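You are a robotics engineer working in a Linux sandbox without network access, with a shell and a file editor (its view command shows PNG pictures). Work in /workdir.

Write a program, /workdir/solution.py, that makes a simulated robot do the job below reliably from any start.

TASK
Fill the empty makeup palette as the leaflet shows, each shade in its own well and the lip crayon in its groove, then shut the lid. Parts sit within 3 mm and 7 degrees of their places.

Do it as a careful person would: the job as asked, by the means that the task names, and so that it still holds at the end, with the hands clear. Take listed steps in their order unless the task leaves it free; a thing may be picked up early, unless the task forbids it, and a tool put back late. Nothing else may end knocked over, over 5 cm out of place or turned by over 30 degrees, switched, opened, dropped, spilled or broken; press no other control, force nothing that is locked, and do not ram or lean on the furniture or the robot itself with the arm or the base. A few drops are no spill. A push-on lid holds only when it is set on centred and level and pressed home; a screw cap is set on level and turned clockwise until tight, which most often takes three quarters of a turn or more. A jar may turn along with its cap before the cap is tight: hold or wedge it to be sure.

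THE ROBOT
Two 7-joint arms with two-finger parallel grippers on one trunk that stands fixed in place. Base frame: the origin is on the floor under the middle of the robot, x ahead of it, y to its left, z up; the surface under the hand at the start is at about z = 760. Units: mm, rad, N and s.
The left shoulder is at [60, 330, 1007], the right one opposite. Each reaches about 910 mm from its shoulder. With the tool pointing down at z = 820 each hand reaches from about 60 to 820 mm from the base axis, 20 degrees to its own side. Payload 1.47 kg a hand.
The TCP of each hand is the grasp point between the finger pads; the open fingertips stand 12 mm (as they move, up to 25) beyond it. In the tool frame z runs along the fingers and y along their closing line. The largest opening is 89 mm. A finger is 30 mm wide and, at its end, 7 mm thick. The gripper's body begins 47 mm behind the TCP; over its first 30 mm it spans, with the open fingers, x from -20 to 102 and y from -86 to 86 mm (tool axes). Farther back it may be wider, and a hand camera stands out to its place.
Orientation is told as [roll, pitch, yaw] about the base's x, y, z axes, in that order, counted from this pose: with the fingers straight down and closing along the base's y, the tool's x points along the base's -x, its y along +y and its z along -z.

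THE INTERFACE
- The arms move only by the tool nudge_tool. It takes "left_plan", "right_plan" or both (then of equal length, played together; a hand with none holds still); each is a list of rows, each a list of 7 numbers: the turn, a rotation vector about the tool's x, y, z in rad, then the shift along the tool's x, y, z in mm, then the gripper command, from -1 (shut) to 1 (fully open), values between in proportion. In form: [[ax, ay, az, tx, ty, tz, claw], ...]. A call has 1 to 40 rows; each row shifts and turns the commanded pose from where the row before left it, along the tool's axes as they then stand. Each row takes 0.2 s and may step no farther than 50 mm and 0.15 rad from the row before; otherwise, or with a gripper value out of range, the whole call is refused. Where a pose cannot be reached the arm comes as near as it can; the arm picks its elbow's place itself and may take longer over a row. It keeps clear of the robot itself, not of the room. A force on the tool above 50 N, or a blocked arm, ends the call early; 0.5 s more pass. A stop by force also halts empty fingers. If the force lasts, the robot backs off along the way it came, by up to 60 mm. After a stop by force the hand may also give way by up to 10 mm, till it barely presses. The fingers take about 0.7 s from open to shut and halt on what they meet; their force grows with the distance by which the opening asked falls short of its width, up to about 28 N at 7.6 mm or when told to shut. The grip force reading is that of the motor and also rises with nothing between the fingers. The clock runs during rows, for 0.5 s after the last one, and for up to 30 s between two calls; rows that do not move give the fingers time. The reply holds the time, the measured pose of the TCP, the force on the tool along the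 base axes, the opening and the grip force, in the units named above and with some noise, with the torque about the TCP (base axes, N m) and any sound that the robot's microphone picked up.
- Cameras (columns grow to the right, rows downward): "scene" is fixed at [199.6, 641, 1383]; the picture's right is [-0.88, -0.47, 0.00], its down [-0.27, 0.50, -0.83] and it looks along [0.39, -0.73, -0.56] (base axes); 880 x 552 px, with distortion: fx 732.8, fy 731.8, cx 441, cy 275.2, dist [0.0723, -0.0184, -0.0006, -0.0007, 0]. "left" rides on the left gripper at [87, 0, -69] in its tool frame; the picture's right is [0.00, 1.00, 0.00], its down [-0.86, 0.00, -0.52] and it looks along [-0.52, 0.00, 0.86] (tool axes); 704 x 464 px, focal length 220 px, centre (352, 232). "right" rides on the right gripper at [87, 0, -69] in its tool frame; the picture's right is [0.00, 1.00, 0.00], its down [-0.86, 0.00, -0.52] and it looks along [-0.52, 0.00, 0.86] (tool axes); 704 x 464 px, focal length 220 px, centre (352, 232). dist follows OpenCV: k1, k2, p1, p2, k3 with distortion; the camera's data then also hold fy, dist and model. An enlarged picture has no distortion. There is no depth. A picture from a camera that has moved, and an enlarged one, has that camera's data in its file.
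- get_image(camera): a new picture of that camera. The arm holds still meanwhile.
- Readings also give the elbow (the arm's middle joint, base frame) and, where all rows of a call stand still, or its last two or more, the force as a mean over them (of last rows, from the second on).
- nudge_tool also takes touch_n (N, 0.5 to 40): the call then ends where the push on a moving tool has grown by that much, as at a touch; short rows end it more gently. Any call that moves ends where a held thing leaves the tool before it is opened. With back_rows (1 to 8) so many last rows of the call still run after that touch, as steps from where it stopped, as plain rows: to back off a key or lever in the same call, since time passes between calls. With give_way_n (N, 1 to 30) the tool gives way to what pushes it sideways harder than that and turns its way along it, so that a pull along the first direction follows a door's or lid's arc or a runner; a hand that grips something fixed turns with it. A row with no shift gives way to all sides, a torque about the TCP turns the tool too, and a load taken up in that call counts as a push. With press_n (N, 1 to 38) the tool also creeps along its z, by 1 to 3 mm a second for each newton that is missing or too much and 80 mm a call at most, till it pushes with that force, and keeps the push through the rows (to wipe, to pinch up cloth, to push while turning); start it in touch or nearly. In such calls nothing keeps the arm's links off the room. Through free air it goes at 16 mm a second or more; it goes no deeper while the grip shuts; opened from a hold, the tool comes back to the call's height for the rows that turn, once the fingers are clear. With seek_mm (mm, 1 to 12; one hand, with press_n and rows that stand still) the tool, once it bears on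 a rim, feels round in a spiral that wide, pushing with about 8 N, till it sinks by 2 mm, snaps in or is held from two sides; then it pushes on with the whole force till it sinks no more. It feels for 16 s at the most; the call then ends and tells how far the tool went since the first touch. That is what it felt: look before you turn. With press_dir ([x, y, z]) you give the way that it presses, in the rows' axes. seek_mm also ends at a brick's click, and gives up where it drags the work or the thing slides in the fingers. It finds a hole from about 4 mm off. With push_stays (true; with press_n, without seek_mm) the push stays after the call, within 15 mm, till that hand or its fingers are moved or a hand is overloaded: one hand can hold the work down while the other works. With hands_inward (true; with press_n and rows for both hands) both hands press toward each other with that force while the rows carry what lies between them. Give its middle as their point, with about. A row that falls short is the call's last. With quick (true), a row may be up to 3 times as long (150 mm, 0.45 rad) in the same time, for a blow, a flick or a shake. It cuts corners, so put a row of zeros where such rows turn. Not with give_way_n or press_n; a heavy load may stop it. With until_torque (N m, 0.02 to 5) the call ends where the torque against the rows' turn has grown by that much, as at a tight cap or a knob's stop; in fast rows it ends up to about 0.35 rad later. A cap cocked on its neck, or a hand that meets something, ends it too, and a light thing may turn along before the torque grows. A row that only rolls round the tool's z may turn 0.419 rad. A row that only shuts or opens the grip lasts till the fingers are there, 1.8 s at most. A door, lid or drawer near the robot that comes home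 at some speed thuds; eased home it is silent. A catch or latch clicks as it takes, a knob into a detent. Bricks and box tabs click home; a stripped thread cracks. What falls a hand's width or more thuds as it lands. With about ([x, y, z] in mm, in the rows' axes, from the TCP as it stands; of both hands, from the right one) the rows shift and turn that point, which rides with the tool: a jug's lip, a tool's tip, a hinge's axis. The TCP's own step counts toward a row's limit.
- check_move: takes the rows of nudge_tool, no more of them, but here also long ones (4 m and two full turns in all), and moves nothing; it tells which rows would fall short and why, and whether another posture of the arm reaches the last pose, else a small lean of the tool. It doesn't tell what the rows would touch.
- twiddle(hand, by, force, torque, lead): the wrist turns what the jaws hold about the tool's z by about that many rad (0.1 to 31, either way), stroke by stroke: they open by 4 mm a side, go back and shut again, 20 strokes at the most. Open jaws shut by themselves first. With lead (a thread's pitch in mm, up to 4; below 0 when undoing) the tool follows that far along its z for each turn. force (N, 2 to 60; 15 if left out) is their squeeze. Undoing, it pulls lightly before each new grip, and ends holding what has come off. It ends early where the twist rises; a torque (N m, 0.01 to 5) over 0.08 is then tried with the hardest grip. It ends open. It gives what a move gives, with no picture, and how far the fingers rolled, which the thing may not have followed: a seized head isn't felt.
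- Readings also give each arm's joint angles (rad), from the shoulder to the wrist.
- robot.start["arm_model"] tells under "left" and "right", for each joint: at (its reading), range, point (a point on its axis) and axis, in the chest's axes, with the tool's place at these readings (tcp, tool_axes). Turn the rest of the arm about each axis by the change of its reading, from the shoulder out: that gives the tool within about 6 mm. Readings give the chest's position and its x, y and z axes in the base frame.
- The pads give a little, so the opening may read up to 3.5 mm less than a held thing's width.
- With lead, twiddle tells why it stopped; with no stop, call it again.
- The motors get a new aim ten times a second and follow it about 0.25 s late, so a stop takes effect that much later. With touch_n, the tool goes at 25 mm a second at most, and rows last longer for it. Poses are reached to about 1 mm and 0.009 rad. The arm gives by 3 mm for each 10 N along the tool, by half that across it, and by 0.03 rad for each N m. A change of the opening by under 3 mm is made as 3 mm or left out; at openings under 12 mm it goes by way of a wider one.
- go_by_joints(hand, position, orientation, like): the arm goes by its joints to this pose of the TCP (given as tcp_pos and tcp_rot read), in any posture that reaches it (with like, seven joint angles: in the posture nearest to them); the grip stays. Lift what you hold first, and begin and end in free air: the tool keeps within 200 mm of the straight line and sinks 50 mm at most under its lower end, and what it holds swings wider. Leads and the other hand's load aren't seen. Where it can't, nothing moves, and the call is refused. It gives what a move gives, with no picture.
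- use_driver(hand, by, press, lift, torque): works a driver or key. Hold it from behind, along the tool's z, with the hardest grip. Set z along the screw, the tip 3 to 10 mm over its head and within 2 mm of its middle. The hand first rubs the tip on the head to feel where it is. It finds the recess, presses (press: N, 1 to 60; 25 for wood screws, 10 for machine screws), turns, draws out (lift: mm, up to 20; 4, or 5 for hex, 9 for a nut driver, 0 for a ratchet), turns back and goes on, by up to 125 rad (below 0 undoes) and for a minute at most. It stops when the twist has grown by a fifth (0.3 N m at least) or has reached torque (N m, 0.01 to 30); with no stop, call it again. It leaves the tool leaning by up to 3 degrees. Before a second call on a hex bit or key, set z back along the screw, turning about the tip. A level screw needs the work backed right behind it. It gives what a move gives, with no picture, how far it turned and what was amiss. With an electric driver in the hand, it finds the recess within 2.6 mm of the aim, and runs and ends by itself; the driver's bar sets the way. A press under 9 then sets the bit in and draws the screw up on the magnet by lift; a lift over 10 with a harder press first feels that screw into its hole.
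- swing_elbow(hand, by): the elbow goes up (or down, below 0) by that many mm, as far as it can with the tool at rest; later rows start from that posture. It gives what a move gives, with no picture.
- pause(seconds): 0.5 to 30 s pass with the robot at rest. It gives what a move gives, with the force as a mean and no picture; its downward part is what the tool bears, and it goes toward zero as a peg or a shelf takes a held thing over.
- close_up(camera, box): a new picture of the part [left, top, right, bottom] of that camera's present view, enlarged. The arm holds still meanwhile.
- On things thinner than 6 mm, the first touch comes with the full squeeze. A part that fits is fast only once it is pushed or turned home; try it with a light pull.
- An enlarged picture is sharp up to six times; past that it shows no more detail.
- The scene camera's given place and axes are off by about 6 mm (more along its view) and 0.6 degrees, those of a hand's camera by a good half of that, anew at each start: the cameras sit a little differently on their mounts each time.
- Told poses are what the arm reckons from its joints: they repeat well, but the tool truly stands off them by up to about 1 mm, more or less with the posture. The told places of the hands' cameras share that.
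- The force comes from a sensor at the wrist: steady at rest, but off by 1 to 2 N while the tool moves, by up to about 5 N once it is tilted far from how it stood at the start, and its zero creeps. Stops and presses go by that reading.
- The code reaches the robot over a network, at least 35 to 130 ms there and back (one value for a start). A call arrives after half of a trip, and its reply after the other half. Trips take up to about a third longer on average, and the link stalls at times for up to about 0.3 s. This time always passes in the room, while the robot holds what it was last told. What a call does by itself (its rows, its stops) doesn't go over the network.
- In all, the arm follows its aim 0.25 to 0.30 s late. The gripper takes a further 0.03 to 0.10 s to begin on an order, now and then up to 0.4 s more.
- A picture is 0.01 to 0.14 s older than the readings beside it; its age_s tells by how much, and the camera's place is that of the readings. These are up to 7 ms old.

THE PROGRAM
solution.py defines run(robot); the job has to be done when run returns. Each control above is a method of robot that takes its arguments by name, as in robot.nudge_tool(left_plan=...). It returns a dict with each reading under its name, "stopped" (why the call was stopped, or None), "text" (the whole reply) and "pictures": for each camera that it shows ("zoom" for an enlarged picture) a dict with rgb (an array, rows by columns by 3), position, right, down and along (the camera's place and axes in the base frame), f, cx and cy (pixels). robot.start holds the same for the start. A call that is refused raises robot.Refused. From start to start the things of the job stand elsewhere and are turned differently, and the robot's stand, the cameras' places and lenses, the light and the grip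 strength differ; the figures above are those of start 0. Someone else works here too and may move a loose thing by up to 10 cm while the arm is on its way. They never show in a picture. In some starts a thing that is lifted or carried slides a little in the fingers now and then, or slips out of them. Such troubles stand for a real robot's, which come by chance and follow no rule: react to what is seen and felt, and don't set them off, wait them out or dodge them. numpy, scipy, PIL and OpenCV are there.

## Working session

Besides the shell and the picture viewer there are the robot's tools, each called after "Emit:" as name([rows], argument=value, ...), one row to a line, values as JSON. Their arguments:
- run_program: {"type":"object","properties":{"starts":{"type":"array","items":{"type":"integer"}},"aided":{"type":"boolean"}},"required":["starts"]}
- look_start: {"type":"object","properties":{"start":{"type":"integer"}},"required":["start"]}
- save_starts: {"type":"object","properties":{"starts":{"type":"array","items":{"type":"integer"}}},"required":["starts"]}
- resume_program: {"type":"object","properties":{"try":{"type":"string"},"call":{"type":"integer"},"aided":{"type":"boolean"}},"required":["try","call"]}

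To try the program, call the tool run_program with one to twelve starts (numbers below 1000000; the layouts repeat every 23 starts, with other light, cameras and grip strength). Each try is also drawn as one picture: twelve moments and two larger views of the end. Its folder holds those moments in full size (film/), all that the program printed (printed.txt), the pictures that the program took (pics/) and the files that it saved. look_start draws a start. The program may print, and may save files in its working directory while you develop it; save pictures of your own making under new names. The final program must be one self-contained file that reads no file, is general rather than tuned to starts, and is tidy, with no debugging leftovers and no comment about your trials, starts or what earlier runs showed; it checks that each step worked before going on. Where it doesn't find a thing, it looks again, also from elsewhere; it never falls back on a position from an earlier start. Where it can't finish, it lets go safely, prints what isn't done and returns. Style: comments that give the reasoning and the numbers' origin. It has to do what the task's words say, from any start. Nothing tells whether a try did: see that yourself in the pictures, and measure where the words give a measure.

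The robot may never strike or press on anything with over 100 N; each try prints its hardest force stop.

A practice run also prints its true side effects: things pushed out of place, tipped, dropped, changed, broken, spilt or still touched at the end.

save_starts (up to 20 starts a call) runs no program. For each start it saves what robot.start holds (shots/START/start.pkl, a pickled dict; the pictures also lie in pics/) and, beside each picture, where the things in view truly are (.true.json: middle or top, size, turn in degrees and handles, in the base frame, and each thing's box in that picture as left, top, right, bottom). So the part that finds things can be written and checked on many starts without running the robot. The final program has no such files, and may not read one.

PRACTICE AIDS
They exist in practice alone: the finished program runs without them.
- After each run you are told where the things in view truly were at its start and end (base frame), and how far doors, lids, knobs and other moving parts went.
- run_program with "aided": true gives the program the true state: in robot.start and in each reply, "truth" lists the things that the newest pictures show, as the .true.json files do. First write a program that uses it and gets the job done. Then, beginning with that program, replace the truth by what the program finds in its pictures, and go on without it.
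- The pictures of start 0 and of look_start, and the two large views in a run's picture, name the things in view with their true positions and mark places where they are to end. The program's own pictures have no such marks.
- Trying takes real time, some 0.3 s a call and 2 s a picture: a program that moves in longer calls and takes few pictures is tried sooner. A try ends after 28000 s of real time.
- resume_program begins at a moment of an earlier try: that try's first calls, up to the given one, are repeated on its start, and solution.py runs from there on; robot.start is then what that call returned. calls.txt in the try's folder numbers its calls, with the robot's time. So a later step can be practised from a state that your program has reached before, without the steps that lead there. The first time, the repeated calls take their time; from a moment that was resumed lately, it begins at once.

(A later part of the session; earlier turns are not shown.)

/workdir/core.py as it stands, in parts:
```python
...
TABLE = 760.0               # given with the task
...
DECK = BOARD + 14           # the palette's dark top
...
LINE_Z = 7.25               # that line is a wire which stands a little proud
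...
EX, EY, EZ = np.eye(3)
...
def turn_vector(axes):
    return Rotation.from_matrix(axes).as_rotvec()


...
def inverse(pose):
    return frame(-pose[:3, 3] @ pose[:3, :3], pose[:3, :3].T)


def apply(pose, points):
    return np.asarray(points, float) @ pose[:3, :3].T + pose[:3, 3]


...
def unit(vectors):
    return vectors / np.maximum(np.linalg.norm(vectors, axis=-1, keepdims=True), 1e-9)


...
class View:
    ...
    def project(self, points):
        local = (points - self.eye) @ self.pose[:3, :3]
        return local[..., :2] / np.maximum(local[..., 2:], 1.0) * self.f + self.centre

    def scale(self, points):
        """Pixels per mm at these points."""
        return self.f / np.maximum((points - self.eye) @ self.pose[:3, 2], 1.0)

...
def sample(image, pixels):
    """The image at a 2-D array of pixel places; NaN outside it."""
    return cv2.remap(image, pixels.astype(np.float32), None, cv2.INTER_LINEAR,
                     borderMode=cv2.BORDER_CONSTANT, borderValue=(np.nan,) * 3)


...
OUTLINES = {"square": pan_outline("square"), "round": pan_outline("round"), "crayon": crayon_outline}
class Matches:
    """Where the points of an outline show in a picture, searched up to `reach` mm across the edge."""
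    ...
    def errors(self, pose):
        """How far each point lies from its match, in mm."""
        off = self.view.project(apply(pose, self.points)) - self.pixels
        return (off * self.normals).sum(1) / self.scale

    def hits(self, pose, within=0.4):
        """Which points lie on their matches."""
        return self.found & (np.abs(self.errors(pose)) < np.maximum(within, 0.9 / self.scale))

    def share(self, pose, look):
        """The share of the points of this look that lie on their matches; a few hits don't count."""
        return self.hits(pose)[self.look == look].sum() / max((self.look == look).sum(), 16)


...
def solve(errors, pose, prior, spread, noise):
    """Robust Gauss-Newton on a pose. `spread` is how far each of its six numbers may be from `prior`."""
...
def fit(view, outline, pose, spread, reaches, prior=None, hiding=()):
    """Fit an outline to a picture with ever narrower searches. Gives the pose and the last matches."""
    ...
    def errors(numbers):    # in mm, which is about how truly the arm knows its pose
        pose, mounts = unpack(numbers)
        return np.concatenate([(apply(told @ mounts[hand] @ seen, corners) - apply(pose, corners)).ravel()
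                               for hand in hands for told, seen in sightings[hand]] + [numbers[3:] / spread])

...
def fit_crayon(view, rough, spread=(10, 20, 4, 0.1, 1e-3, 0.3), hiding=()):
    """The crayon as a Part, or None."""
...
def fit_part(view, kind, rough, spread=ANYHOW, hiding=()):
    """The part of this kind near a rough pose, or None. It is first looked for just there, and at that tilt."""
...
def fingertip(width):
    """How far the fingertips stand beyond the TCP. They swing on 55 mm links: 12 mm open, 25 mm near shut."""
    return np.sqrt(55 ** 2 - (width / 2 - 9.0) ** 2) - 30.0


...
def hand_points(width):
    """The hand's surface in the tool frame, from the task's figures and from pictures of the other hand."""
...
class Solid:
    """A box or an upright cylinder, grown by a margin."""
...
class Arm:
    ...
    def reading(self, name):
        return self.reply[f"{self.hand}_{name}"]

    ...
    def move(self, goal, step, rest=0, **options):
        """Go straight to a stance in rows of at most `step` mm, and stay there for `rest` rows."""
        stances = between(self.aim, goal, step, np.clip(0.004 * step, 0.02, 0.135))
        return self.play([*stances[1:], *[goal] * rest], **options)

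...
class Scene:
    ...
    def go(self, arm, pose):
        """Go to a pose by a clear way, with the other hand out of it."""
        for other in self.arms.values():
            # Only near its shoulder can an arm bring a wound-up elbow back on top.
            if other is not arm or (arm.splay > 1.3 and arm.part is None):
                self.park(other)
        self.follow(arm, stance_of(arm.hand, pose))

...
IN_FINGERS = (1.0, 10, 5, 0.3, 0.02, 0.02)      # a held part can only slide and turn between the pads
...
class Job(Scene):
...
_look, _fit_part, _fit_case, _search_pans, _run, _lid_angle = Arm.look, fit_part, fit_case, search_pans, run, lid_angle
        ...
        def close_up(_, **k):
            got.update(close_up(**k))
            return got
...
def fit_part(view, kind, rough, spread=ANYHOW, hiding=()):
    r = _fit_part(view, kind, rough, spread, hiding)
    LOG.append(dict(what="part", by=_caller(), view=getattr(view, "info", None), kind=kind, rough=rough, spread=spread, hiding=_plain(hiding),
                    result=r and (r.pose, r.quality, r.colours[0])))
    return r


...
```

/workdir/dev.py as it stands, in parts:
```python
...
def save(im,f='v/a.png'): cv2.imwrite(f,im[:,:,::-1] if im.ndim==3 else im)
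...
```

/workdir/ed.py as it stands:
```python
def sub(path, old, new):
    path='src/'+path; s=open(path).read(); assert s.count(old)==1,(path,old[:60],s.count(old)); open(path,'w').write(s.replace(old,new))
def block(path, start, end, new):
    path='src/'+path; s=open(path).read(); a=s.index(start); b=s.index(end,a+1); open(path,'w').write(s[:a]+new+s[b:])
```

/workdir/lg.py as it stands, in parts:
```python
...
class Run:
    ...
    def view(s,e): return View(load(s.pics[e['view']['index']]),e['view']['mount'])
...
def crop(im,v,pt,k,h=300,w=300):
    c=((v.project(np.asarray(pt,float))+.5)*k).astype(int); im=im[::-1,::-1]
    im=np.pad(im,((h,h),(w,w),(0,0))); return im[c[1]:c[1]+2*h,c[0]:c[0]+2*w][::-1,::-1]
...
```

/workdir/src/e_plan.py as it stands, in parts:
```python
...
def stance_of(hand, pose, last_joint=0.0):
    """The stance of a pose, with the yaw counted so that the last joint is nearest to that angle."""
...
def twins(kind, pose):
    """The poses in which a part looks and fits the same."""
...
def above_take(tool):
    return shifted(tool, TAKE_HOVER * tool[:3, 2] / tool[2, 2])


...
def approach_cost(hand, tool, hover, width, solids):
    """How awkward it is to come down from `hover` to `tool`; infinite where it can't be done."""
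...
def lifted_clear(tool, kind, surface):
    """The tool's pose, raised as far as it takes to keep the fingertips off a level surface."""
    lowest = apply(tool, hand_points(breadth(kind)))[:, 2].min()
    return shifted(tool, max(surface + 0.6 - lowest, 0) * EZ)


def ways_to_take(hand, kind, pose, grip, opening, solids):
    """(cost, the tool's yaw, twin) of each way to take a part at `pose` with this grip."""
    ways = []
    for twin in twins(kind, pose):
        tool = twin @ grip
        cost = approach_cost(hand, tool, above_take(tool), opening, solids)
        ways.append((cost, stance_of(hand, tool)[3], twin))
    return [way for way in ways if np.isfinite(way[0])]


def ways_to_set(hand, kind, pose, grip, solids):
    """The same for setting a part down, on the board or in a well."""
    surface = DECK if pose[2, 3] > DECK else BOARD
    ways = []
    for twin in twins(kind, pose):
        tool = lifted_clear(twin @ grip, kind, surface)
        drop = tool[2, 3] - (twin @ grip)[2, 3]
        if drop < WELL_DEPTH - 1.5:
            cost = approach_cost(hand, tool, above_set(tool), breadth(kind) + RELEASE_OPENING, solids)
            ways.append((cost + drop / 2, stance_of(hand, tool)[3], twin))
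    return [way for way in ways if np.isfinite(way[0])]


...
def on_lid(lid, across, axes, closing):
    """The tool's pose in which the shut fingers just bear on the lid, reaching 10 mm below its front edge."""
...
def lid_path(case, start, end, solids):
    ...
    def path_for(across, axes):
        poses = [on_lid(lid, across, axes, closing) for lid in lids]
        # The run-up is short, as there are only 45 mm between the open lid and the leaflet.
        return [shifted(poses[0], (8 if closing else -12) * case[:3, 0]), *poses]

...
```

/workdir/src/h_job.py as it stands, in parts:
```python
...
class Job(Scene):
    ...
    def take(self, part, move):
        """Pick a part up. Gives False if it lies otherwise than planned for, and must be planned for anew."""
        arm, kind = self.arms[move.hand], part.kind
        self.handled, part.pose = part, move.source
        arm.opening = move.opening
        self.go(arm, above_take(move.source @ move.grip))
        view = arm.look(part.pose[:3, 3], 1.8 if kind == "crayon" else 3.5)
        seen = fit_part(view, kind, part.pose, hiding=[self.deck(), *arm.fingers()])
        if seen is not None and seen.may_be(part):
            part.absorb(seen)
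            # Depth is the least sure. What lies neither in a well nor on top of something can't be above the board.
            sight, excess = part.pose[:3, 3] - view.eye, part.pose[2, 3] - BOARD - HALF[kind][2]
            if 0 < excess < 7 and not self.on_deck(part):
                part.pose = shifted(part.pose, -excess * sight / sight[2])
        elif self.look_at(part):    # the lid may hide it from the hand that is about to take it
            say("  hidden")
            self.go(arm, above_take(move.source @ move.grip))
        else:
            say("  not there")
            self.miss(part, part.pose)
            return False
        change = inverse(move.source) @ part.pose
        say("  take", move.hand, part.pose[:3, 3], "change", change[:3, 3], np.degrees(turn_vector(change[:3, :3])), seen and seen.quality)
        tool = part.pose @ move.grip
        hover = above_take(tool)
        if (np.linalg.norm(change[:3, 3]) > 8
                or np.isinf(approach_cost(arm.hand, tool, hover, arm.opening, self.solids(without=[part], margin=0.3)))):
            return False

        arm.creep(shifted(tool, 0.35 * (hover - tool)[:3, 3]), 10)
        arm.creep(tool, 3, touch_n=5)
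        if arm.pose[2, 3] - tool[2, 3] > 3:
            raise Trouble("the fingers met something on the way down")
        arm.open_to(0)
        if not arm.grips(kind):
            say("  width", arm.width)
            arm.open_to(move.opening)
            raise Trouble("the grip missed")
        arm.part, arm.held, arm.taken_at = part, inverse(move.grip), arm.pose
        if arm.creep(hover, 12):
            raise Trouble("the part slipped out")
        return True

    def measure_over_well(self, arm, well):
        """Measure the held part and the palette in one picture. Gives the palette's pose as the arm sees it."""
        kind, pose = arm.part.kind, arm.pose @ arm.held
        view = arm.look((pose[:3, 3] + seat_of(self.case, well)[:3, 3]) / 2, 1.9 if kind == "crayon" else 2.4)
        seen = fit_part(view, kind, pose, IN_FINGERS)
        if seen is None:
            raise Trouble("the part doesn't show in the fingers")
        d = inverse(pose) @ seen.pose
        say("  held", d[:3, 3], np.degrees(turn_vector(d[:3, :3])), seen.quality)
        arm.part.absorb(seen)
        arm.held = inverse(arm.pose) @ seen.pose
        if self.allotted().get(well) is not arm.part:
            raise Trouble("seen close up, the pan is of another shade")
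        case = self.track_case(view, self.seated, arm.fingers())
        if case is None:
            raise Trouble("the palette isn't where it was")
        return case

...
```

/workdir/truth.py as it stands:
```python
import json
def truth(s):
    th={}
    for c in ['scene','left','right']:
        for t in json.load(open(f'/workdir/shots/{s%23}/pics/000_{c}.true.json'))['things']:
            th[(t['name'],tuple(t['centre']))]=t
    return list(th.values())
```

```bash
cd /workdir && cp core.py solution.py && cat >> solution.py <<EOF


def run(robot):
    np.set_printoptions(suppress=True, precision=2, linewidth=200)
    st = np.array($(cat /tmp/st.txt))
    arm = Arm.__new__(Arm)
    arm.robot, arm.hand, arm.reply, arm.lag, arm.opening, arm.clicked = robot, "right", robot.start, np.zeros(6), 0, False
    arm.aim = st[0]
    arm.move(st[0] + np.r_[-20, 0, 50, 0, 0, 0], 10, rest=2)
    # hinge x 653; edge at 120 deg: x 718..735
    for x, y in ((722, -70), (740, -70), (728, -70), (714, -70), (722, -10), (734, -10)):
        top = np.r_[x, y, 950, -1.57, 0.0, -0.1]
        arm.move(top, 15, rest=3)
        arm.move(top - np.r_[0, 0, 52, 0, 0, 0], 1.5, touch_n=2)
        tips = apply(arm.pose, hand_points(0)); low = tips[tips[:, 2] < tips[:, 2].min() + 2]
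        print(x, y, "tips x", low[:, 0].min().round(1), low[:, 0].max().round(1), "z", tips[:, 2].min().round(1), arm.reading("force"))
        robot.close_up(camera="scene", box=[400, 170, 560, 290])
        arm.move(top, 15)
EOF
```

```text
(no output)
```

Emit:
resume_program(try="030_start19", call=368)

```text
start 19: the program ran to its end; ended at 613 s after 25 calls; force stops 0; side effects: none; picture: runs/032_start19/film.png
truly, at the start (base frame, mm): refill case middle [587.0, -70.0, 773.0], turned -90.0 degrees; eyeshadow refill middle [460.0, 14.0, 773.0], turned -148.0 degrees; eyeshadow refill middle [507.0, 89.0, 773.0], turned 42.0 degrees; eyeshadow refill middle [496.0, -274.0, 773.0], turned -18.0 degrees; eyeshadow refill middle [465.0, 185.0, 773.0], turned 163.0 degrees; eyeshadow refill middle [470.0, -66.0, 773.0], turned 103.0 degrees; eyeshadow refill middle [523.0, 207.0, 771.0], turned -87.0 degrees; eyeshadow refill middle [406.0, 77.0, 770.0], turned -82.0 degrees; eyeshadow refill middle [505.0, -221.0, 773.0], turned -155.0 degrees; blush refill middle [638.0, 193.0, 773.0], turned 117.0 degrees; blush refill middle [690.0, -333.0, 772.0], turned 148.0 degrees; lip crayon middle [464.0, -134.0, 773.0], turned 30.0 degrees; project board middle [552.0, -70.0, 765.0], turned -90.0 degrees; refill case lid middle [696.0, -70.0, 833.0], turned to 120.0 degrees (shut 0.0, open 120.0)
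truly, at the end (base frame, mm): refill case middle [587.0, -70.0, 773.0], turned -90.0 degrees; eyeshadow refill middle [621.0, 18.0, 781.0], turned 180.0 degrees; eyeshadow refill middle [622.0, -24.0, 781.0], turned 0.0 degrees; eyeshadow refill middle [622.0, -66.0, 781.0], turned 90.0 degrees; eyeshadow refill middle [622.0, -108.0, 781.0], turned 180.0 degrees; eyeshadow refill middle [576.0, 17.0, 781.0], turned 91.0 degrees; eyeshadow refill middle [576.0, -24.0, 781.0], turned -90.0 degrees; eyeshadow refill middle [575.0, -66.0, 781.0], turned -90.0 degrees; eyeshadow refill middle [575.0, -109.0, 781.0], turned 180.0 degrees; blush refill middle [622.0, -155.0, 781.0], turned 116.0 degrees; blush refill middle [576.0, -156.0, 781.0], turned 149.0 degrees; lip crayon middle [541.0, -44.0, 781.0], turned 90.0 degrees; refill case lid middle [696.0, -70.0, 833.0], turned to 120.0 degrees (shut 0.0, open 120.0); palette leaflet middle [800.0, 5.0, 893.0], turned -90.0 degrees; project board middle [552.0, -70.0, 765.0], turned -90.0 degrees; pedestal dish middle [980.0, 85.0, 807.0], turned -90.0 degrees
truly, parts that move: refill case lid turns from 0 (shut) to 120 (open) degrees: 120 at the start, 120 to 120 on the way, 120 at the end
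722 -70 tips x 717.5 731.6 z 893.1 [-0.6, -0.8, 0.1]
740 -70 tips x 729.7 743.8 z 896.3 [-0.2, -0.8, 0.7]
728 -70 tips x 721.5 735.6 z 895.6 [-0.1, -0.6, 0.6]
714 -70 tips x 710.6 724.6 z 892.0 [-0.1, -0.7, 0.9]
722 -10 tips x 714.3 728.4 z 892.5 [0.3, -0.8, 0.8]
734 -10 tips x 714.9 729.0 z 892.6 [0.0, -0.5, 1.1]
```

```bash
cd /workdir && cat > solution.py <<EOF
def run(robot):
    print(robot.start["right_tcp_pos"], robot.start["right_force"], robot.start["right_gripper_width"])
    robot.close_up(camera="scene", box=[300, 170, 560, 380])
    robot.close_up(camera="right", box=[150, 150, 550, 460])
EOF
```

```text
(no output)
```

Emit:
resume_program(try="030_start19", call=369)

```text
start 19: the program ran to its end; ended at 577 s after 2 calls; force stops 0; side effects: none; picture: runs/033_start19/film.png
truly, at the start (base frame, mm): refill case middle [587.0, -70.0, 773.0], turned -90.0 degrees; eyeshadow refill middle [460.0, 14.0, 773.0], turned -148.0 degrees; eyeshadow refill middle [507.0, 89.0, 773.0], turned 42.0 degrees; eyeshadow refill middle [496.0, -274.0, 773.0], turned -18.0 degrees; eyeshadow refill middle [465.0, 185.0, 773.0], turned 163.0 degrees; eyeshadow refill middle [470.0, -66.0, 773.0], turned 103.0 degrees; eyeshadow refill middle [523.0, 207.0, 771.0], turned -87.0 degrees; eyeshadow refill middle [406.0, 77.0, 770.0], turned -82.0 degrees; eyeshadow refill middle [505.0, -221.0, 773.0], turned -155.0 degrees; blush refill middle [638.0, 193.0, 773.0], turned 117.0 degrees; blush refill middle [690.0, -333.0, 772.0], turned 148.0 degrees; lip crayon middle [464.0, -134.0, 773.0], turned 30.0 degrees; project board middle [552.0, -70.0, 765.0], turned -90.0 degrees; refill case lid middle [696.0, -70.0, 833.0],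 turned to 120.0 degrees (shut 0.0, open 120.0)
truly, at the end (base frame, mm): refill case middle [587.0, -70.0, 773.0], turned -90.0 degrees; eyeshadow refill middle [621.0, 18.0, 781.0], turned 180.0 degrees; eyeshadow refill middle [622.0, -24.0, 781.0], turned 0.0 degrees; eyeshadow refill middle [622.0, -66.0, 781.0], turned 90.0 degrees; eyeshadow refill middle [622.0, -108.0, 781.0], turned 180.0 degrees; eyeshadow refill middle [576.0, 17.0, 781.0], turned 91.0 degrees; eyeshadow refill middle [576.0, -24.0, 781.0], turned -90.0 degrees; eyeshadow refill middle [575.0, -66.0, 781.0], turned -90.0 degrees; eyeshadow refill middle [576.0, -109.0, 781.0], turned 180.0 degrees; blush refill middle [622.0, -155.0, 781.0], turned 116.0 degrees; lip crayon middle [541.0, -44.0, 781.0], turned 90.0 degrees; project board middle [552.0, -70.0, 765.0], turned -90.0 degrees; refill case lid middle [696.0, -70.0, 833.0], turned to 120.0 degrees (shut 0.0, open 120.0); palette leaflet middle [800.0, 5.0, 893.0], turned -90.0 degrees; bangle middle [606.0, 348.0, 765.0], turned -124.0 degrees; mirror light knob middle [862.0, -321.0, 790.0], turned to 0.0 degrees (shut 0.0, open 120.0)
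truly, parts that move: refill case lid turns from 0 (shut) to 120 (open) degrees: 120 at the start, 120 to 120 on the way, 120 at the end; mirror light knob turns from 0 (shut) to 120 (open) degrees: 0 at the start, 0 to 0 on the way, 0 at the end
[553.9, -70.0, 880.3] [-0.3, -0.6, 0.0] 0.0
```

```bash
cd /workdir && cat > solution.py <<EOF
def run(robot):
    print(robot.start["text"])
    robot.close_up(camera="scene", box=[200, 100, 600, 420])
EOF
```

```text
(no output)
```

Emit:
resume_program(try="030_start19", call=400)

```text
start 19: the program ran to its end; ended at 646 s after 1 calls; force stops 0; side effects: none; picture: runs/034_start19/film.png
truly, at the start (base frame, mm): refill case middle [587.0, -70.0, 773.0], turned -90.0 degrees; eyeshadow refill middle [460.0, 14.0, 773.0], turned -148.0 degrees; eyeshadow refill middle [507.0, 89.0, 773.0], turned 42.0 degrees; eyeshadow refill middle [496.0, -274.0, 773.0], turned -18.0 degrees; eyeshadow refill middle [465.0, 185.0, 773.0], turned 163.0 degrees; eyeshadow refill middle [470.0, -66.0, 773.0], turned 103.0 degrees; eyeshadow refill middle [523.0, 207.0, 771.0], turned -87.0 degrees; eyeshadow refill middle [406.0, 77.0, 770.0], turned -82.0 degrees; eyeshadow refill middle [505.0, -221.0, 773.0], turned -155.0 degrees; blush refill middle [638.0, 193.0, 773.0], turned 117.0 degrees; blush refill middle [690.0, -333.0, 772.0], turned 148.0 degrees; lip crayon middle [464.0, -134.0, 773.0], turned 30.0 degrees; project board middle [552.0, -70.0, 765.0], turned -90.0 degrees; refill case lid middle [696.0, -70.0, 833.0], turned to 120.0 degrees (shut 0.0, open 120.0)
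truly, at the end (base frame, mm): refill case middle [587.0, -70.0, 773.0], turned -90.0 degrees; eyeshadow refill middle [622.0, 18.0, 781.0], turned 180.0 degrees; eyeshadow refill middle [622.0, -24.0, 781.0], turned 0.0 degrees; eyeshadow refill middle [622.0, -66.0, 781.0], turned 90.0 degrees; eyeshadow refill middle [622.0, -108.0, 781.0], turned 180.0 degrees; eyeshadow refill middle [576.0, 17.0, 781.0], turned 91.0 degrees; eyeshadow refill middle [576.0, -24.0, 781.0], turned -90.0 degrees; eyeshadow refill middle [575.0, -66.0, 781.0], turned -90.0 degrees; eyeshadow refill middle [576.0, -109.0, 781.0], turned 180.0 degrees; blush refill middle [622.0, -155.0, 781.0], turned 116.0 degrees; blush refill middle [576.0, -156.0, 781.0], turned 149.0 degrees; lip crayon middle [541.0, -44.0, 781.0], turned 90.0 degrees; bangle middle [606.0, 348.0, 765.0], turned -124.0 degrees; swatch card middle [715.0, -510.0, 760.0], turned -84.0 degrees; brush washing bowl middle [761.0, 315.0, 789.0], turned -8.0 degrees
truly, parts that move: refill case lid turns from 0 (shut) to 120 (open) degrees: 120 at the start, 2.6 to 120 on the way, 2.6 at the end; mirror head turns from 0 (shut) to 180 (open) degrees: 0 at the start, 0 to 0 on the way, 0 at the end
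time: 645.6
left_tcp_pos: [398.1, 440.2, 1018.8]
left_tcp_rot: [-0.004, 0.002, 0.859]
left_force: [0.1, -0.2, 0.2]
left_mean force: [-0.06, -0.25, 0.22]
left_moment: [0.05, 0.03, 0.0]
left_gripper_width: 0.0
left_finger_force: 22.4
left_joint angles: [-0.024, -0.431, -0.248, 2.295, -0.103, 1.265, -2.501]
left_elbow: [-17.1, 341.0, 1294.1]
right_tcp_pos: [400.1, -439.4, 1020.3]
right_tcp_rot: [0.003, -0.002, -1.569]
right_force: [-0.2, -0.4, 0.2]
right_mean force: [-0.4, -0.62, 0.04]
right_moment: [0.07, 0.0, -0.01]
right_gripper_width: 0.0
right_finger_force: 15.0
right_joint angles: [0.438, -0.524, -0.613, 2.279, -0.304, 1.311, -1.6]
right_elbow: [-26.0, -404.1, 1281.9]
left joints allow a turn about the tool's z of: [1.745, -6.283]
chest position: [-0.1, 0.1, 1007.0]
chest axes: [[1.0, 0.0, 0.0], [0.0, 1.0, 0.0], [0.0, 0.0, 1.0]]
```

```bash
cd /workdir && cp core.py solution.py && cat > t_o.py <<'EOF'
from lg import *
ims=[]
for n in ('030_start17','030_start18'):
    r=Run(n)
    for i,e in enumerate(r.log):
        if e['what']=='part' and e['by'].startswith('measure') and e['result'] is None:
            v=r.view(e); kind=e['kind']
            free=np.array(e['spread'],float); free[{"crayon": 4, "round": 5, "square": []}[kind]] = 1e-3
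            firm = np.minimum(free, (20, 20, 1.0, 0.01, 0.01, 0.1))
            if kind=='crayon':
                for loose in (firm,np.minimum(free,6*firm)):
                    p=fit_crayon(v,e['rough'],loose); print(n,i,p and (p.quality,(inverse(e['rough'])@p.pose)[:3,3]))
                pose=p.pose if p else e['rough']
            else:
                for reaches in ((1.2,.8,.6),(5,4,3,2,1.2,.8,.6)):
                    pose,m=fit(v,OUTLINES[kind],e['rough'],free,reaches); print(n,i,m.share(pose,THIN_LINE),m.share(pose,STEP),(inverse(e['rough'])@pose)[:3,3])
            m=Matches(v,OUTLINES[kind],pose,.6)
            im=cv2.resize(v.rgb.astype(np.uint8),None,fx=2,fy=2,interpolation=cv2.INTER_CUBIC)
            im=(255*(im/255.)**.7).astype(np.uint8)
            for pt,h in zip(v.project(apply(pose,m.points)),m.hits(pose)): cv2.circle(im,tuple(((pt+.5)*2).astype(int).tolist()),1,(0,255,0) if h else (255,0,255),-1)
            ims.append(crop(im[::-1,::-1],v,pose[:3,3],2,220,520))
save(np.vstack(ims))
EOF
python3 t_o.py
```

```text
030_start17 41 0.6875 0.7931034482758621 [ 0.18  1.77 -1.89]
030_start17 41 0.6666666666666666 0.603448275862069 [ 0.23  1.51 -2.63]
030_start18 80 (np.float64(2.1964285714285716), array([ 0.22, -0.69, -0.09]))
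030_start18 80 (np.float64(2.25), array([ 0.13,  0.05, -0.73]))
030_start18 85 (np.float64(2.2232142857142856), array([ 0.16, -0.37,  0.84]))
030_start18 85 (np.float64(2.2232142857142856), array([ 0.24, -0.16,  0.67]))
```

View /workdir/v/a.png

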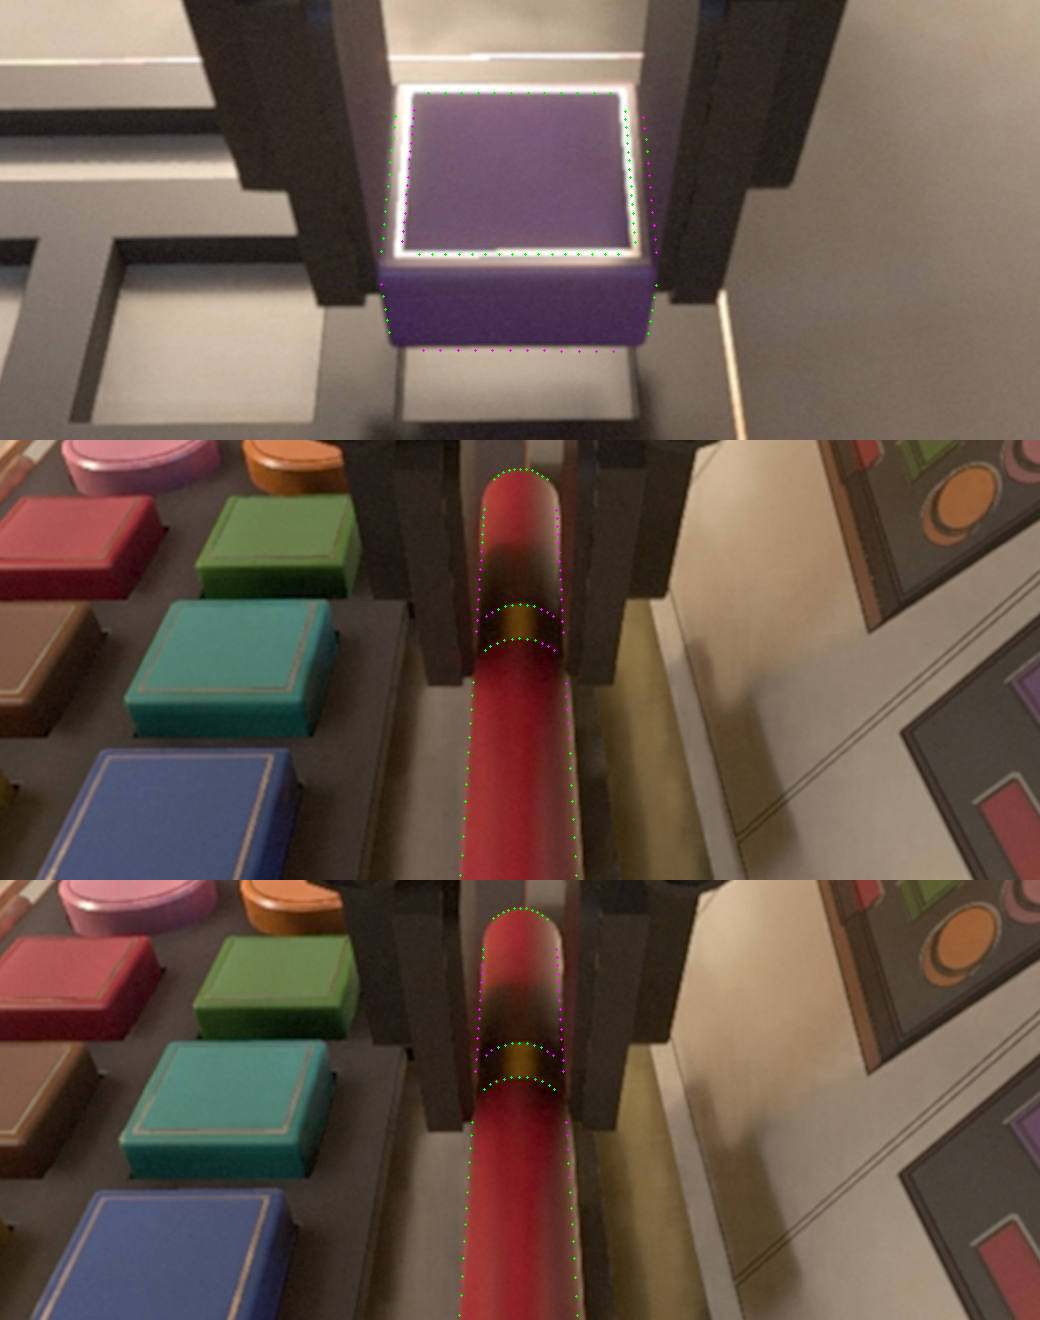

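```bash
cd /workdir && cat > t_p.py <<'EOF'
from lg import *
def fingers(e):
    pose,width=e['view']['tcp'],e['view']['width']
    inner, tip = width / 2, fingertip(width)
    return [Solid(pose, (-16, low, -45), (16, low + 14, tip), 1.5) for low in (inner, -inner - 14)]
for n in sorted(glob.glob('runs/02[2-8]*')+glob.glob('runs/030*')):
    n=n[5:]
    try: r=Run(n)
    except Exception: continue
    for i,e in enumerate(r.log):
        if e['what']=='part' and e['by'].startswith('measure') and e['kind']=='crayon':
            v=r.view(e)
            a=core._fit_part(v,'crayon',e['rough'],IN_FINGERS); b=core._fit_part(v,'crayon',e['rough'],IN_FINGERS,fingers(e))
            f=lambda p: p and (round(float(p.quality),2),(inverse(e['rough'])@p.pose)[:3,3],np.degrees(turn_vector((inverse(e['rough'])@p.pose)[:3,:3]))[::2])
            print(n,i,f(a),'|',f(b))
r=Run('030_start17'); e=r.log[41]; v=r.view(e)
pose=e['rough']
for x0,d in (((0,0,LINE_Z),EX),((0,0,LINE_Z),-EX),((0,0,LINE_Z),EY),((0,0,LINE_Z),-EY)):
    t=np.arange(9,17,.4); print(d,sample(v.rgb,v.project(apply(pose,x0+t[:,None]*d))[None])[0,:,1].round().astype(int))
print(t)
EOF
python3 t_p.py
```

```text
022_start4 83 (2.54, array([ 0.52,  0.11, -0.32]), array([ 0.01, -0.17])) | (3.0, array([ 0.53,  0.13, -0.33]), array([ 0.01, -0.16]))
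022_start4 93 (2.57, array([0.07, 0.09, 0.07]), array([-0.31, -0.07])) | (3.0, array([0.12, 0.08, 0.09]), array([-0.31, -0.09]))
022_start4 100 (2.57, array([ 0.4 , -0.09,  0.69]), array([-0.18, -0.01])) | (3.0, array([ 0.46, -0.12,  0.72]), array([-0.19, -0.11]))
022_start4 107 (2.62, array([ 0.17, -0.02,  0.03]), array([ 0.  , -0.32])) | (2.8, array([ 0.02, -0.03,  0.05]), array([-0.  ,  0.01]))
022_start4 114 (2.57, array([ 0.17, -0.31, -0.15]), array([-0.19, -0.01])) | (3.0, array([ 0.22, -0.34, -0.12]), array([-0.21, -0.1 ]))
022_start4 121 (2.6, array([ 0.31,  0.52, -1.38]), array([-0.37, -0.06])) | (3.0, array([ 0.39,  0.46, -1.29]), array([-0.37, -0.21]))
023_start0 113 (2.46, array([ 0.34, -0.15, -0.71]), array([-0.48, -0.14])) | (2.93, array([ 0.35, -0.17, -0.68]), array([-0.49, -0.19]))
023_start1 85 (2.57, array([-0.07, -0.87,  1.41]), array([ 0.43, -0.04])) | (2.75, array([-0.08, -0.88,  1.46]), array([ 0.48, -0.12]))
023_start1 92 (2.54, array([-0.23,  0.34,  0.58]), array([0.01, 0.11])) | (3.0, array([-0.19,  0.34,  0.59]), array([-0.  ,  0.04]))
023_start2 89 (2.49, array([-0.76,  0.39,  1.74]), array([ 0.44, -0.08])) | (2.89, array([-0.83,  0.38,  1.74]), array([0.48, 0.02]))
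023_start3 71 (2.44, array([-0.35, -0.25, -0.17]), array([-0.06,  0.14])) | (3.0, array([-0.38, -0.31, -0.04]), array([-0.12,  0.15]))
023_start5 78 (2.52, array([-0.44, -0.29,  0.86]), array([0.38, 0.02])) | (3.0, array([-0.42, -0.32,  0.95]), array([ 0.39, -0.03]))
023_start5 85 (2.44, array([-0.24,  0.45, -0.02]), array([ 0.04, -0.07])) | (3.0, array([-0.26,  0.43,  0.01]), array([ 0.03, -0.07]))
023_start6 96 (2.57, array([0.36, 0.14, 0.32]), array([0.15, 0.02])) | (3.0, array([0.38, 0.12, 0.33]), array([ 0.12, -0.02]))
024_start0 94 (2.65, array([ 0.87, -0.42, -0.18]), array([-0.41, -0.13])) | (3.0, array([ 0.92, -0.44, -0.16]), array([-0.42, -0.2 ]))
025_start3 106 (2.44, array([-0.39,  0.75,  2.14]), array([0.35, 0.25])) | (2.88, array([-0.42,  0.66,  2.2 ]), array([0.34, 0.28]))
025_start7 91 (2.49, array([-0.14,  0.22,  1.63]), array([0.31, 0.16])) | (3.0, array([-0.1 ,  0.17,  1.71]), array([0.31, 0.08]))
025_start8 71 (2.57, array([-0.23,  0.39, -0.08]), array([-0.24, -0.06])) | (3.0, array([-0.28,  0.36, -0.04]), array([-0.26, -0.02]))
025_start9 93 (2.62, array([-0.19, -0.47, -0.05]), array([-0.03,  0.03])) | (3.0, array([-0.2 , -0.49, -0.03]), array([-0.03,  0.06]))
026_start9 90 (2.52, array([0.04, 0.51, 0.13]), array([ 0.1 , -0.04])) | (3.0, array([0.09, 0.49, 0.16]), array([ 0.07, -0.1 ]))
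027_start10 94 (2.65, array([ 0.24, -1.53,  0.49]), array([0.01, 0.2 ])) | (3.0, array([ 0.17, -1.53,  0.49]), array([0.03, 0.34]))
027_start11 73 (2.38, array([0.34, 0.08, 1.25]), array([0.55, 0.03])) | (2.88, array([0.36, 0.07, 1.26]), array([0.54, 0.02]))
027_start12 98 (2.62, array([ 0.63, -0.14, -1.02]), array([-0.05, -0.07])) | (3.0, array([ 0.55, -0.17, -1.  ]), array([-0.06,  0.06]))
027_start13 93 (2.57, array([ 0.57, -0.44,  0.78]), array([ 0.15, -0.02])) | (3.0, array([ 0.63, -0.47,  0.82]), array([ 0.17, -0.13]))
027_start14 74 (2.46, array([-0.51,  0.34,  0.2 ]), array([ 0.02, -0.15])) | (3.0, array([-0.5 ,  0.36,  0.16]), array([ 0.04, -0.15]))
027_start15 71 (2.41, array([ 0.58, -0.85,  0.67]), array([0.2 , 0.15])) | (3.0, array([ 0.59, -0.84,  0.66]), array([0.21, 0.13]))
028_start16 81 (2.57, array([-0.12,  0.37,  1.29]), array([ 0.55, -0.02])) | (3.0, array([-0.12,  0.35,  1.31]), array([ 0.54, -0.02]))
030_start17 78 (2.46, array([-0.47,  0.34,  1.96]), array([0.44, 0.21])) | (2.88, array([-0.52,  0.32,  1.98]), array([0.45, 0.29]))
030_start18 80 None | (2.77, array([ 0.14,  0.09, -0.76]), array([ 1.06, -0.23]))
030_start18 85 None | (2.79, array([ 0.3 , -0.41,  0.9 ]), array([ 0.57, -0.24]))
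030_start18 90 (2.6, array([ 0.2 ,  0.69, -0.03]), array([-0.01, -0.08])) | (2.94, array([0.25, 0.67, 0.03]), array([-0.01, -0.07]))
030_start18 110 (2.73, array([ 0.43,  1.44, -2.79]), array([-0.25,  1.25])) | (3.0, array([ 0.4 ,  1.03, -2.07]), array([-0.53,  1.26]))
030_start19 76 (2.52, array([ 0.1 , -0.79,  2.  ]), array([ 0.23, -0.14])) | (3.0, array([ 0.05, -0.85,  2.11]), array([ 0.19, -0.05]))
030_start20 72 (2.62, array([0.7 , 0.49, 0.57]), array([-0.32, -0.44])) | (2.89, array([0.87, 0.47, 0.73]), array([-0.31, -0.72]))
030_start21 80 (2.62, array([ 0.04,  0.87, -0.08]), array([-0.15, -0.11])) | (3.0, array([ 0.09,  0.82, -0.  ]), array([-0.17, -0.2 ]))
030_start22 106 (2.36, array([ 0.47, -1.25,  0.49]), array([-0.25,  0.  ])) | (2.94, array([ 0.66, -1.24,  0.46]), array([-0.26, -0.39]))
[1. 0. 0.] [ 49  51  51  51  53  54  54 127 238 243 152  87  58  32  31  30  27  27  26  27]
[-1. -0. -0.] [ 56  57  56  59  60  63  69  84 187 253 204 157 122  71  46  40  37  36  35  33]
[0. 1. 0.] [ 64  64  66  67  71  76  80 113 190 242 243 219 178 162 166 165 166 168 169 170]
[-0. -1. -0.] [ 53  53  55  56  56  59  80 166 244 229 162 152 129  83  58  51  43  35  33  30]
[ 9.   9.4  9.8 10.2 10.6 11.  11.4 11.8 12.2 12.6 13.  13.4 13.8 14.2 14.6 15.  15.4 15.8 16.2 16.6]
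```

```bash
cd /workdir && cat > t_q.py <<'EOF'
from lg import *
r=Run('030_start17'); e=r.log[41]; v=r.view(e)
pose=e['rough']; free=np.array(IN_FINGERS,float)
print(v.scale(pose[:3,3]))
for reach in (1.2,.8,.6):
    m=Matches(v,OUTLINES['square'],pose,reach)
    er=m.errors(pose); er[~m.found]=np.nan
    print(reach,'line',er[m.look==THIN_LINE].reshape(-1,16)[:,::2],'\nedge',er[m.look==STEP])
    pose=solve(lambda p: m.errors(p)[m.found], pose, e['rough'], free, reach / 4)
    print((inverse(e['rough'])@pose)[:3,3],np.degrees(turn_vector((inverse(e['rough'])@pose)[:3,:3])))
EOF
python3 t_q.py
```

```text
4.282493688150153
1.2 line [[ 0.   -0.06 -0.12 -0.12 -0.24 -0.24 -0.36 -0.42]
 [ 0.12  0.12  0.18  0.18  0.12  0.06  0.    0.  ]
 [ 0.06  0.   -0.12  0.06  0.06  0.06  0.    0.  ]] 
edge [-0.48  0.48  0.9   0.66  0.84  0.72  0.78  0.72  0.72  0.66  0.66  0.66 -0.24 -0.66  0.96  1.02   nan   nan  1.02  0.96  0.96  0.96  0.96  0.9   0.3   0.3   0.3   0.3   0.24  0.3   0.3   0.3   0.36
  0.36  0.36  0.36  0.36  0.42  0.36  0.42  0.42  0.42  0.42  0.36  0.36  0.36  0.36  0.36  0.3   0.24  0.24  0.18  0.06  0.3   0.3   0.3   0.24  0.3 ]
[-0.03  1.27 -1.38] [-0.11 -0.07 -0.08]
0.8 line [[-0.16 -0.24 -0.24 -0.28 -0.4  -0.4  -0.52 -0.56]
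 [-0.12 -0.12 -0.08 -0.08 -0.12 -0.16 -0.2  -0.2 ]
 [-0.04 -0.08 -0.24 -0.04  0.12 -0.08 -0.08 -0.12]] 
edge [ 0.44  0.32  0.68  0.52  0.64  0.56  0.6   0.52  0.56  0.48  0.44  0.4   0.68  0.68  0.68  0.76   nan   nan  0.76  0.72  0.72  0.76  0.68  0.68  0.04  0.04  0.    0.04  0.    0.08  0.04  0.08  0.08
  0.08  0.12  0.12  0.16  0.16  0.16  0.16  0.16  0.16  0.16  0.16  0.12  0.12  0.12  0.12  0.08  0.    0.   -0.04 -0.12  0.    0.   -0.04 -0.08 -0.04]
[ 0.05  1.47 -1.58] [-0.02 -0.05 -0.32]
0.6 line [[-0.24 -0.33 -0.33 -0.39 -0.51 -0.51   nan   nan]
 [-0.09 -0.09 -0.06 -0.06 -0.06 -0.09 -0.12 -0.12]
 [-0.09 -0.09 -0.09 -0.06  0.15 -0.06 -0.06 -0.06]] 
edge [ 0.36  0.24   nan  0.39  0.54  0.45  0.45  0.39  0.42  0.33  0.27  0.27 -0.57   nan   nan   nan   nan   nan -0.57   nan -0.3    nan   nan -0.51  0.06  0.06  0.06  0.06 -0.03  0.06  0.06  0.06  0.06
  0.06  0.06  0.06  0.09  0.09  0.12  0.12  0.12  0.12  0.12  0.12  0.12  0.12  0.12  0.12  0.   -0.03 -0.06 -0.09 -0.21  0.    0.   -0.06 -0.06 -0.03]
[ 0.18  1.77 -1.89] [ 0.16 -0.07 -0.48]
```

```bash
cd /workdir && cat > t_r.py <<'EOF'
from lg import *
from multiprocessing import Pool
def fingers(e,m=1.5):
    pose,width=e['view']['tcp'],e['view']['width']
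    inner, tip = width / 2, fingertip(width)
    return [Solid(pose, (-16, low, -45), (16, low + 14, tip), m) for low in (inner, -inner - 14)]
def job(n):
    out=[]
    r=Run(n)
    for i,e in enumerate(r.log):
        if e['what']=='part' and e['by'].startswith('measure') and e['kind']!='crayon':
            v=r.view(e); row=[]
            for h in ((),fingers(e)):
                p=core._fit_part(v,e['kind'],e['rough'],IN_FINGERS,h)
                sight=unit(e['rough'][:3,3]-v.eye)
                if p is None: row+=[0,np.nan,np.nan,np.nan,np.nan]
                else:
                    d=p.pose[:3,3]-e['rough'][:3,3]; t=d@e['view']['tcp'][:3,:3]
                    row+=[p.quality,d@sight,*t]
            out.append((n,i,e['kind'],row))
    return out
names=[n[5:] for n in sorted(glob.glob('runs/02[5-8]*')+glob.glob('runs/030*'))]
res=sum(Pool(4).map(job,names),[])
for kind in ('square','round'):
    A=np.array([x[3] for x in res if x[2]==kind]); print(kind,len(A))
    for k in (0,5):
        print(' fails',(A[:,k]==0).sum(),'q pct',np.percentile(A[:,k],(2,10,50)),'mean',np.nanmean(A[:,k+1:k+5],0),'sd',np.nanstd(A[:,k+1:k+5],0))
for n,i,k,row in res:
    if min(row[0],row[5])<2.5 or abs(row[1]-row[6])>1: print(n,i,k,np.array(row))
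EOF
nproc; time python3 t_r.py
```

```text
2
square 146
 fails 2 q pct [2.4  2.66 2.85] mean [ 0.14 -0.09 -0.1   0.11] sd [0.86 0.74 0.44 0.73]
 fails 1 q pct [2.5  2.65 3.  ] mean [-0.25  0.15 -0.09 -0.21] sd [0.93 0.71 0.43 0.82]
round 36
 fails 0 q pct [2.71 2.76 2.86] mean [ 0.13 -0.28 -0.22 -0.08] sd [0.67 0.45 0.41 0.73]
 fails 0 q pct [2.72 2.82 2.92] mean [ 0.06 -0.24 -0.22 -0.13] sd [0.66 0.44 0.41 0.72]
025_start3 86 square [ 2.4   2.43 -1.83 -0.01  1.62  2.67 -3.61  2.35  0.55 -2.74]
025_start7 69 square [ 2.78  1.17 -1.37  0.05  0.34  2.79 -5.3   3.29  0.58 -4.17]
025_start8 31 square [ 2.93  0.21  0.12 -1.22  0.42  2.92  2.93 -1.6  -0.86  2.54]
025_start8 46 square [ 2.93  2.23 -1.55 -0.33  1.62  3.   -1.04  0.55 -0.67 -0.91]
025_start9 23 square [ 2.38 -0.78  0.54  0.04 -0.57  2.45 -0.92  0.63  0.01 -0.66]
028_start16 26 square [ 0. nan nan nan nan  0. nan nan nan nan]
030_start17 41 square [ 0.     nan   nan   nan   nan  2.46  0.26 -0.08  0.12  0.29]
real	0m14.496s
user	0m25.405s
sys	0m0.561s
```

```bash
cd /workdir && python3 - <<'EOF'
from ed import *
sub('h_job.py','''        seen = fit_part(view, kind, pose, IN_FINGERS)
''','''        # Next to the pads its outline may lie in deep shade or in glare; then the rest has to do.
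        seen = fit_part(view, kind, pose, IN_FINGERS) or fit_part(view, kind, pose, IN_FINGERS, arm.fingers())
''')
sub('e_plan.py','''        poses = [on_lid(lid, across, axes, closing) for lid in lids]
''','''        poses = np.array([on_lid(lid, across, axes, closing) for lid in lids])
        # The fingers rise two steps late, so as not to pass over an edge that they meet later than reckoned.
        heights = poses[:, 2, 3]
        poses[:, 2, 3] = np.minimum(heights, np.r_[heights[0], heights[0], heights[:-2]])
''')
block('e_plan.py','''def ways_to_take(''','''def ways_to_set(''','''def taking(kind, pose, grip):
    """The tool's pose to take a part. One that lies partly in a well is gripped higher up."""
    return lifted_clear(pose @ grip, kind, DECK if pose[2, 3] > DECK else TABLE)


def ways_to_take(hand, kind, pose, grip, opening, solids):
    """(cost, the tool's yaw, twin) of each way to take a part at `pose` with this grip."""
    ways = []
    for twin in twins(kind, pose):
        tool = taking(kind, twin, grip)
        cost = approach_cost(hand, tool, above_take(tool), opening, solids)
        ways.append((cost + 2 * (tool - twin @ grip)[2, 3], stance_of(hand, tool)[3], twin))
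    return [way for way in ways if np.isfinite(way[0])]


''')
sub('h_job.py','''        self.go(arm, above_take(move.source @ move.grip))
        view =''','''        lookout = above_take(taking(kind, move.source, move.grip))
        self.go(arm, lookout)
        view =''')
sub('h_job.py','''            self.go(arm, above_take(move.source @ move.grip))
''','''            self.go(arm, lookout)
''')
sub('h_job.py','''        tool = part.pose @ move.grip
''','''        tool = taking(kind, part.pose, move.grip)
''')
sub('h_job.py','''part, inverse(move.grip), arm.pose''','''part, inverse(tool) @ part.pose, arm.pose''')
EOF
grep -n "say(" src/[a-h]*.py | cut -c1-140; cat t_plan.py | head -40
```

```text
src/c_find.py:95:    say("  lid seen", np.degrees(angle), best)
src/f_arm.py:60:                say("    stop:", self.reply["stopped"][:110])
src/f_arm.py:62:                say("   ", [line for line in self.reply["text"].splitlines() if "heard" in line], self.reply["time"])
src/f_arm.py:102:                say("short", goal, off, self.reading("joint angles"))
src/g_scene.py:118:            say("   no case")
src/g_scene.py:121:        say("   case", e[:3, 3], np.degrees(turn_vector(e[:3, :3])))
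src/g_scene.py:159:            say("  leaflet", reading and reading[0], reading and reading[1][:3, 3] - self.case[:3, 3])
src/g_scene.py:231:            say("  round done", {w: round(float(o), 2) for w, (_, o) in sorted(self.match(self.loose, self.empty_wells())
src/h_job.py:46:            say("  hidden")
src/h_job.py:49:            say("  not there")
src/h_job.py:53:        say("  take", move.hand, part.pose[:3, 3], "change", change[:3, 3], np.degrees(turn_vector(change[:3, :3])), seen an
src/h_job.py:66:            say("  width", arm.width)
src/h_job.py:83:        say("  held", d[:3, 3], np.degrees(turn_vector(d[:3, :3])), seen.quality)
src/h_job.py:101:        say("   in", (arm.pose - seated)[:3, 3], "drop", (lowest - seated)[2, 3])
src/h_job.py:108:                say("   stir", (arm.pose - seated)[:3, 3], arm.reading("force"))
src/h_job.py:158:                say("  seat", well, *((off[:3, 3], np.degrees(turn_vector(off[:3, :3])), seen.quality) if seen else ()))
src/h_job.py:179:        say("  down", (arm.pose - tool)[:3, 3], arm.reading("force"))
src/h_job.py:216:        say("  by spot", cost, move.hand, None if move.target is None else move.target[:3, 3])
src/h_job.py:232:        say("well", well, part.pose[:3, 3], part.shade - self.shades[well], part.burnt, self.arms["left"].reply["time"], se
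src/h_job.py:254:        say("  direct", move.cost, move.hand, move.opening)
src/h_job.py:272:                say("  wrong shade in", well)
src/h_job.py:280:        say("lid", hand, stances[0], stances[-1])
src/h_job.py:285:        say("  swung", stopped, arm.reading("force"))
src/h_job.py:313:            say("  touch", arm.pose[2, 3] - stances[1][2] - 3, arm.reading("force"), arm.clicked)
src/h_job.py:326:            say("  press", arm.pose[2, 3] - stances[1][2] - 3, arm.reading("force"), arm.clicked, stopped)
src/h_job.py:367:                say("TROUBLE", trouble)
src/h_job.py:378:        say("case", self.case[:3, 3], np.degrees(yaw_of(self.case)), [a.mount[:3, 3] for a in self.arms.values()])
from core import *
from truth import truth
import time,sys
print([round(fingertip(w),1) for w in (0,14,30,36,89)],len(hand_points(30)))
def layout(s):
    T=truth(s); c=[t for t in T if t['name']=='refill case'][0]; b=[t for t in T if t['name']=='project board'][0]['centre']
    case=level(*c['centre'][:2],DECK,np.radians(c['yaw']+90)); parts=[]
    for t in T:
        k={'eyeshadow refill':'square','blush refill':'round','lip crayon':'crayon'}.get(t['name'])
        if k: parts.append(Part(k,level(*t['centre'],np.radians(t['yaw']+90)),None,t['tilt']))
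    leaf=frame((b[0]+183,b[1]-77,822),turn((LEAFLET_LEAN-np.pi/2)*EY))
    return case,parts,leaf
def fixed(case,leaf,a=LID_OPEN):
    lid=case@frame((HINGE_X,0,0),turn(a*EY))
    return [Solid(lid,(-130,-116,0),(0,116,12),4),Solid(lid,(-142,-18,0),(-130,18,12),4),Solid(leaf,*LEAFLET_BOX,8),Solid(case,(-64,-116,-14),(70,116,0),0),Solid(np.eye(4),(0,-900,700),(1200,900,760),0)]
if __name__=='__main__':
  for s in range(23):
    case,parts,leaf=layout(s); F=fixed(case,leaf); t=time.time(); out=[]
    for p in parts:
        S=F+[Solid.of_part(q.kind,q.pose,1) for q in parts if q is not p]
        best=min((min(c for c,_ in best_take(h,p.kind,p.pose,grip_on(p.kind,l),S)),h[0],l) for h in SIDE for l in (0,-.12,.12,-.24,.24,-.36,.36,.5,-.5))
        if best[0]>1.5: out.append((p.kind,(p.pose[:2,3]-case[:2,3]).tolist(),round(float(best[0]),1),*best[1:]))
    ws=[]
    for w,(k,_,_) in enumerate(WELLS):
        S=F+[Solid.of_part(WELLS[i][0],seat_of(case,i),.6) for i in range(w)]
        best=min((min(c for c,_ in best_set(h,k,seat_of(case,w),grip_on(k,l),DECK,S)),h[0],l) for h in SIDE for l in (0,-.12,.12,-.24,.24,-.36,.36))
        if best[0]>2: ws.append((w,round(float(best[0]),1),*best[1:]))
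    print(s,round(time.time()-t),out,'WELLS',ws)
```

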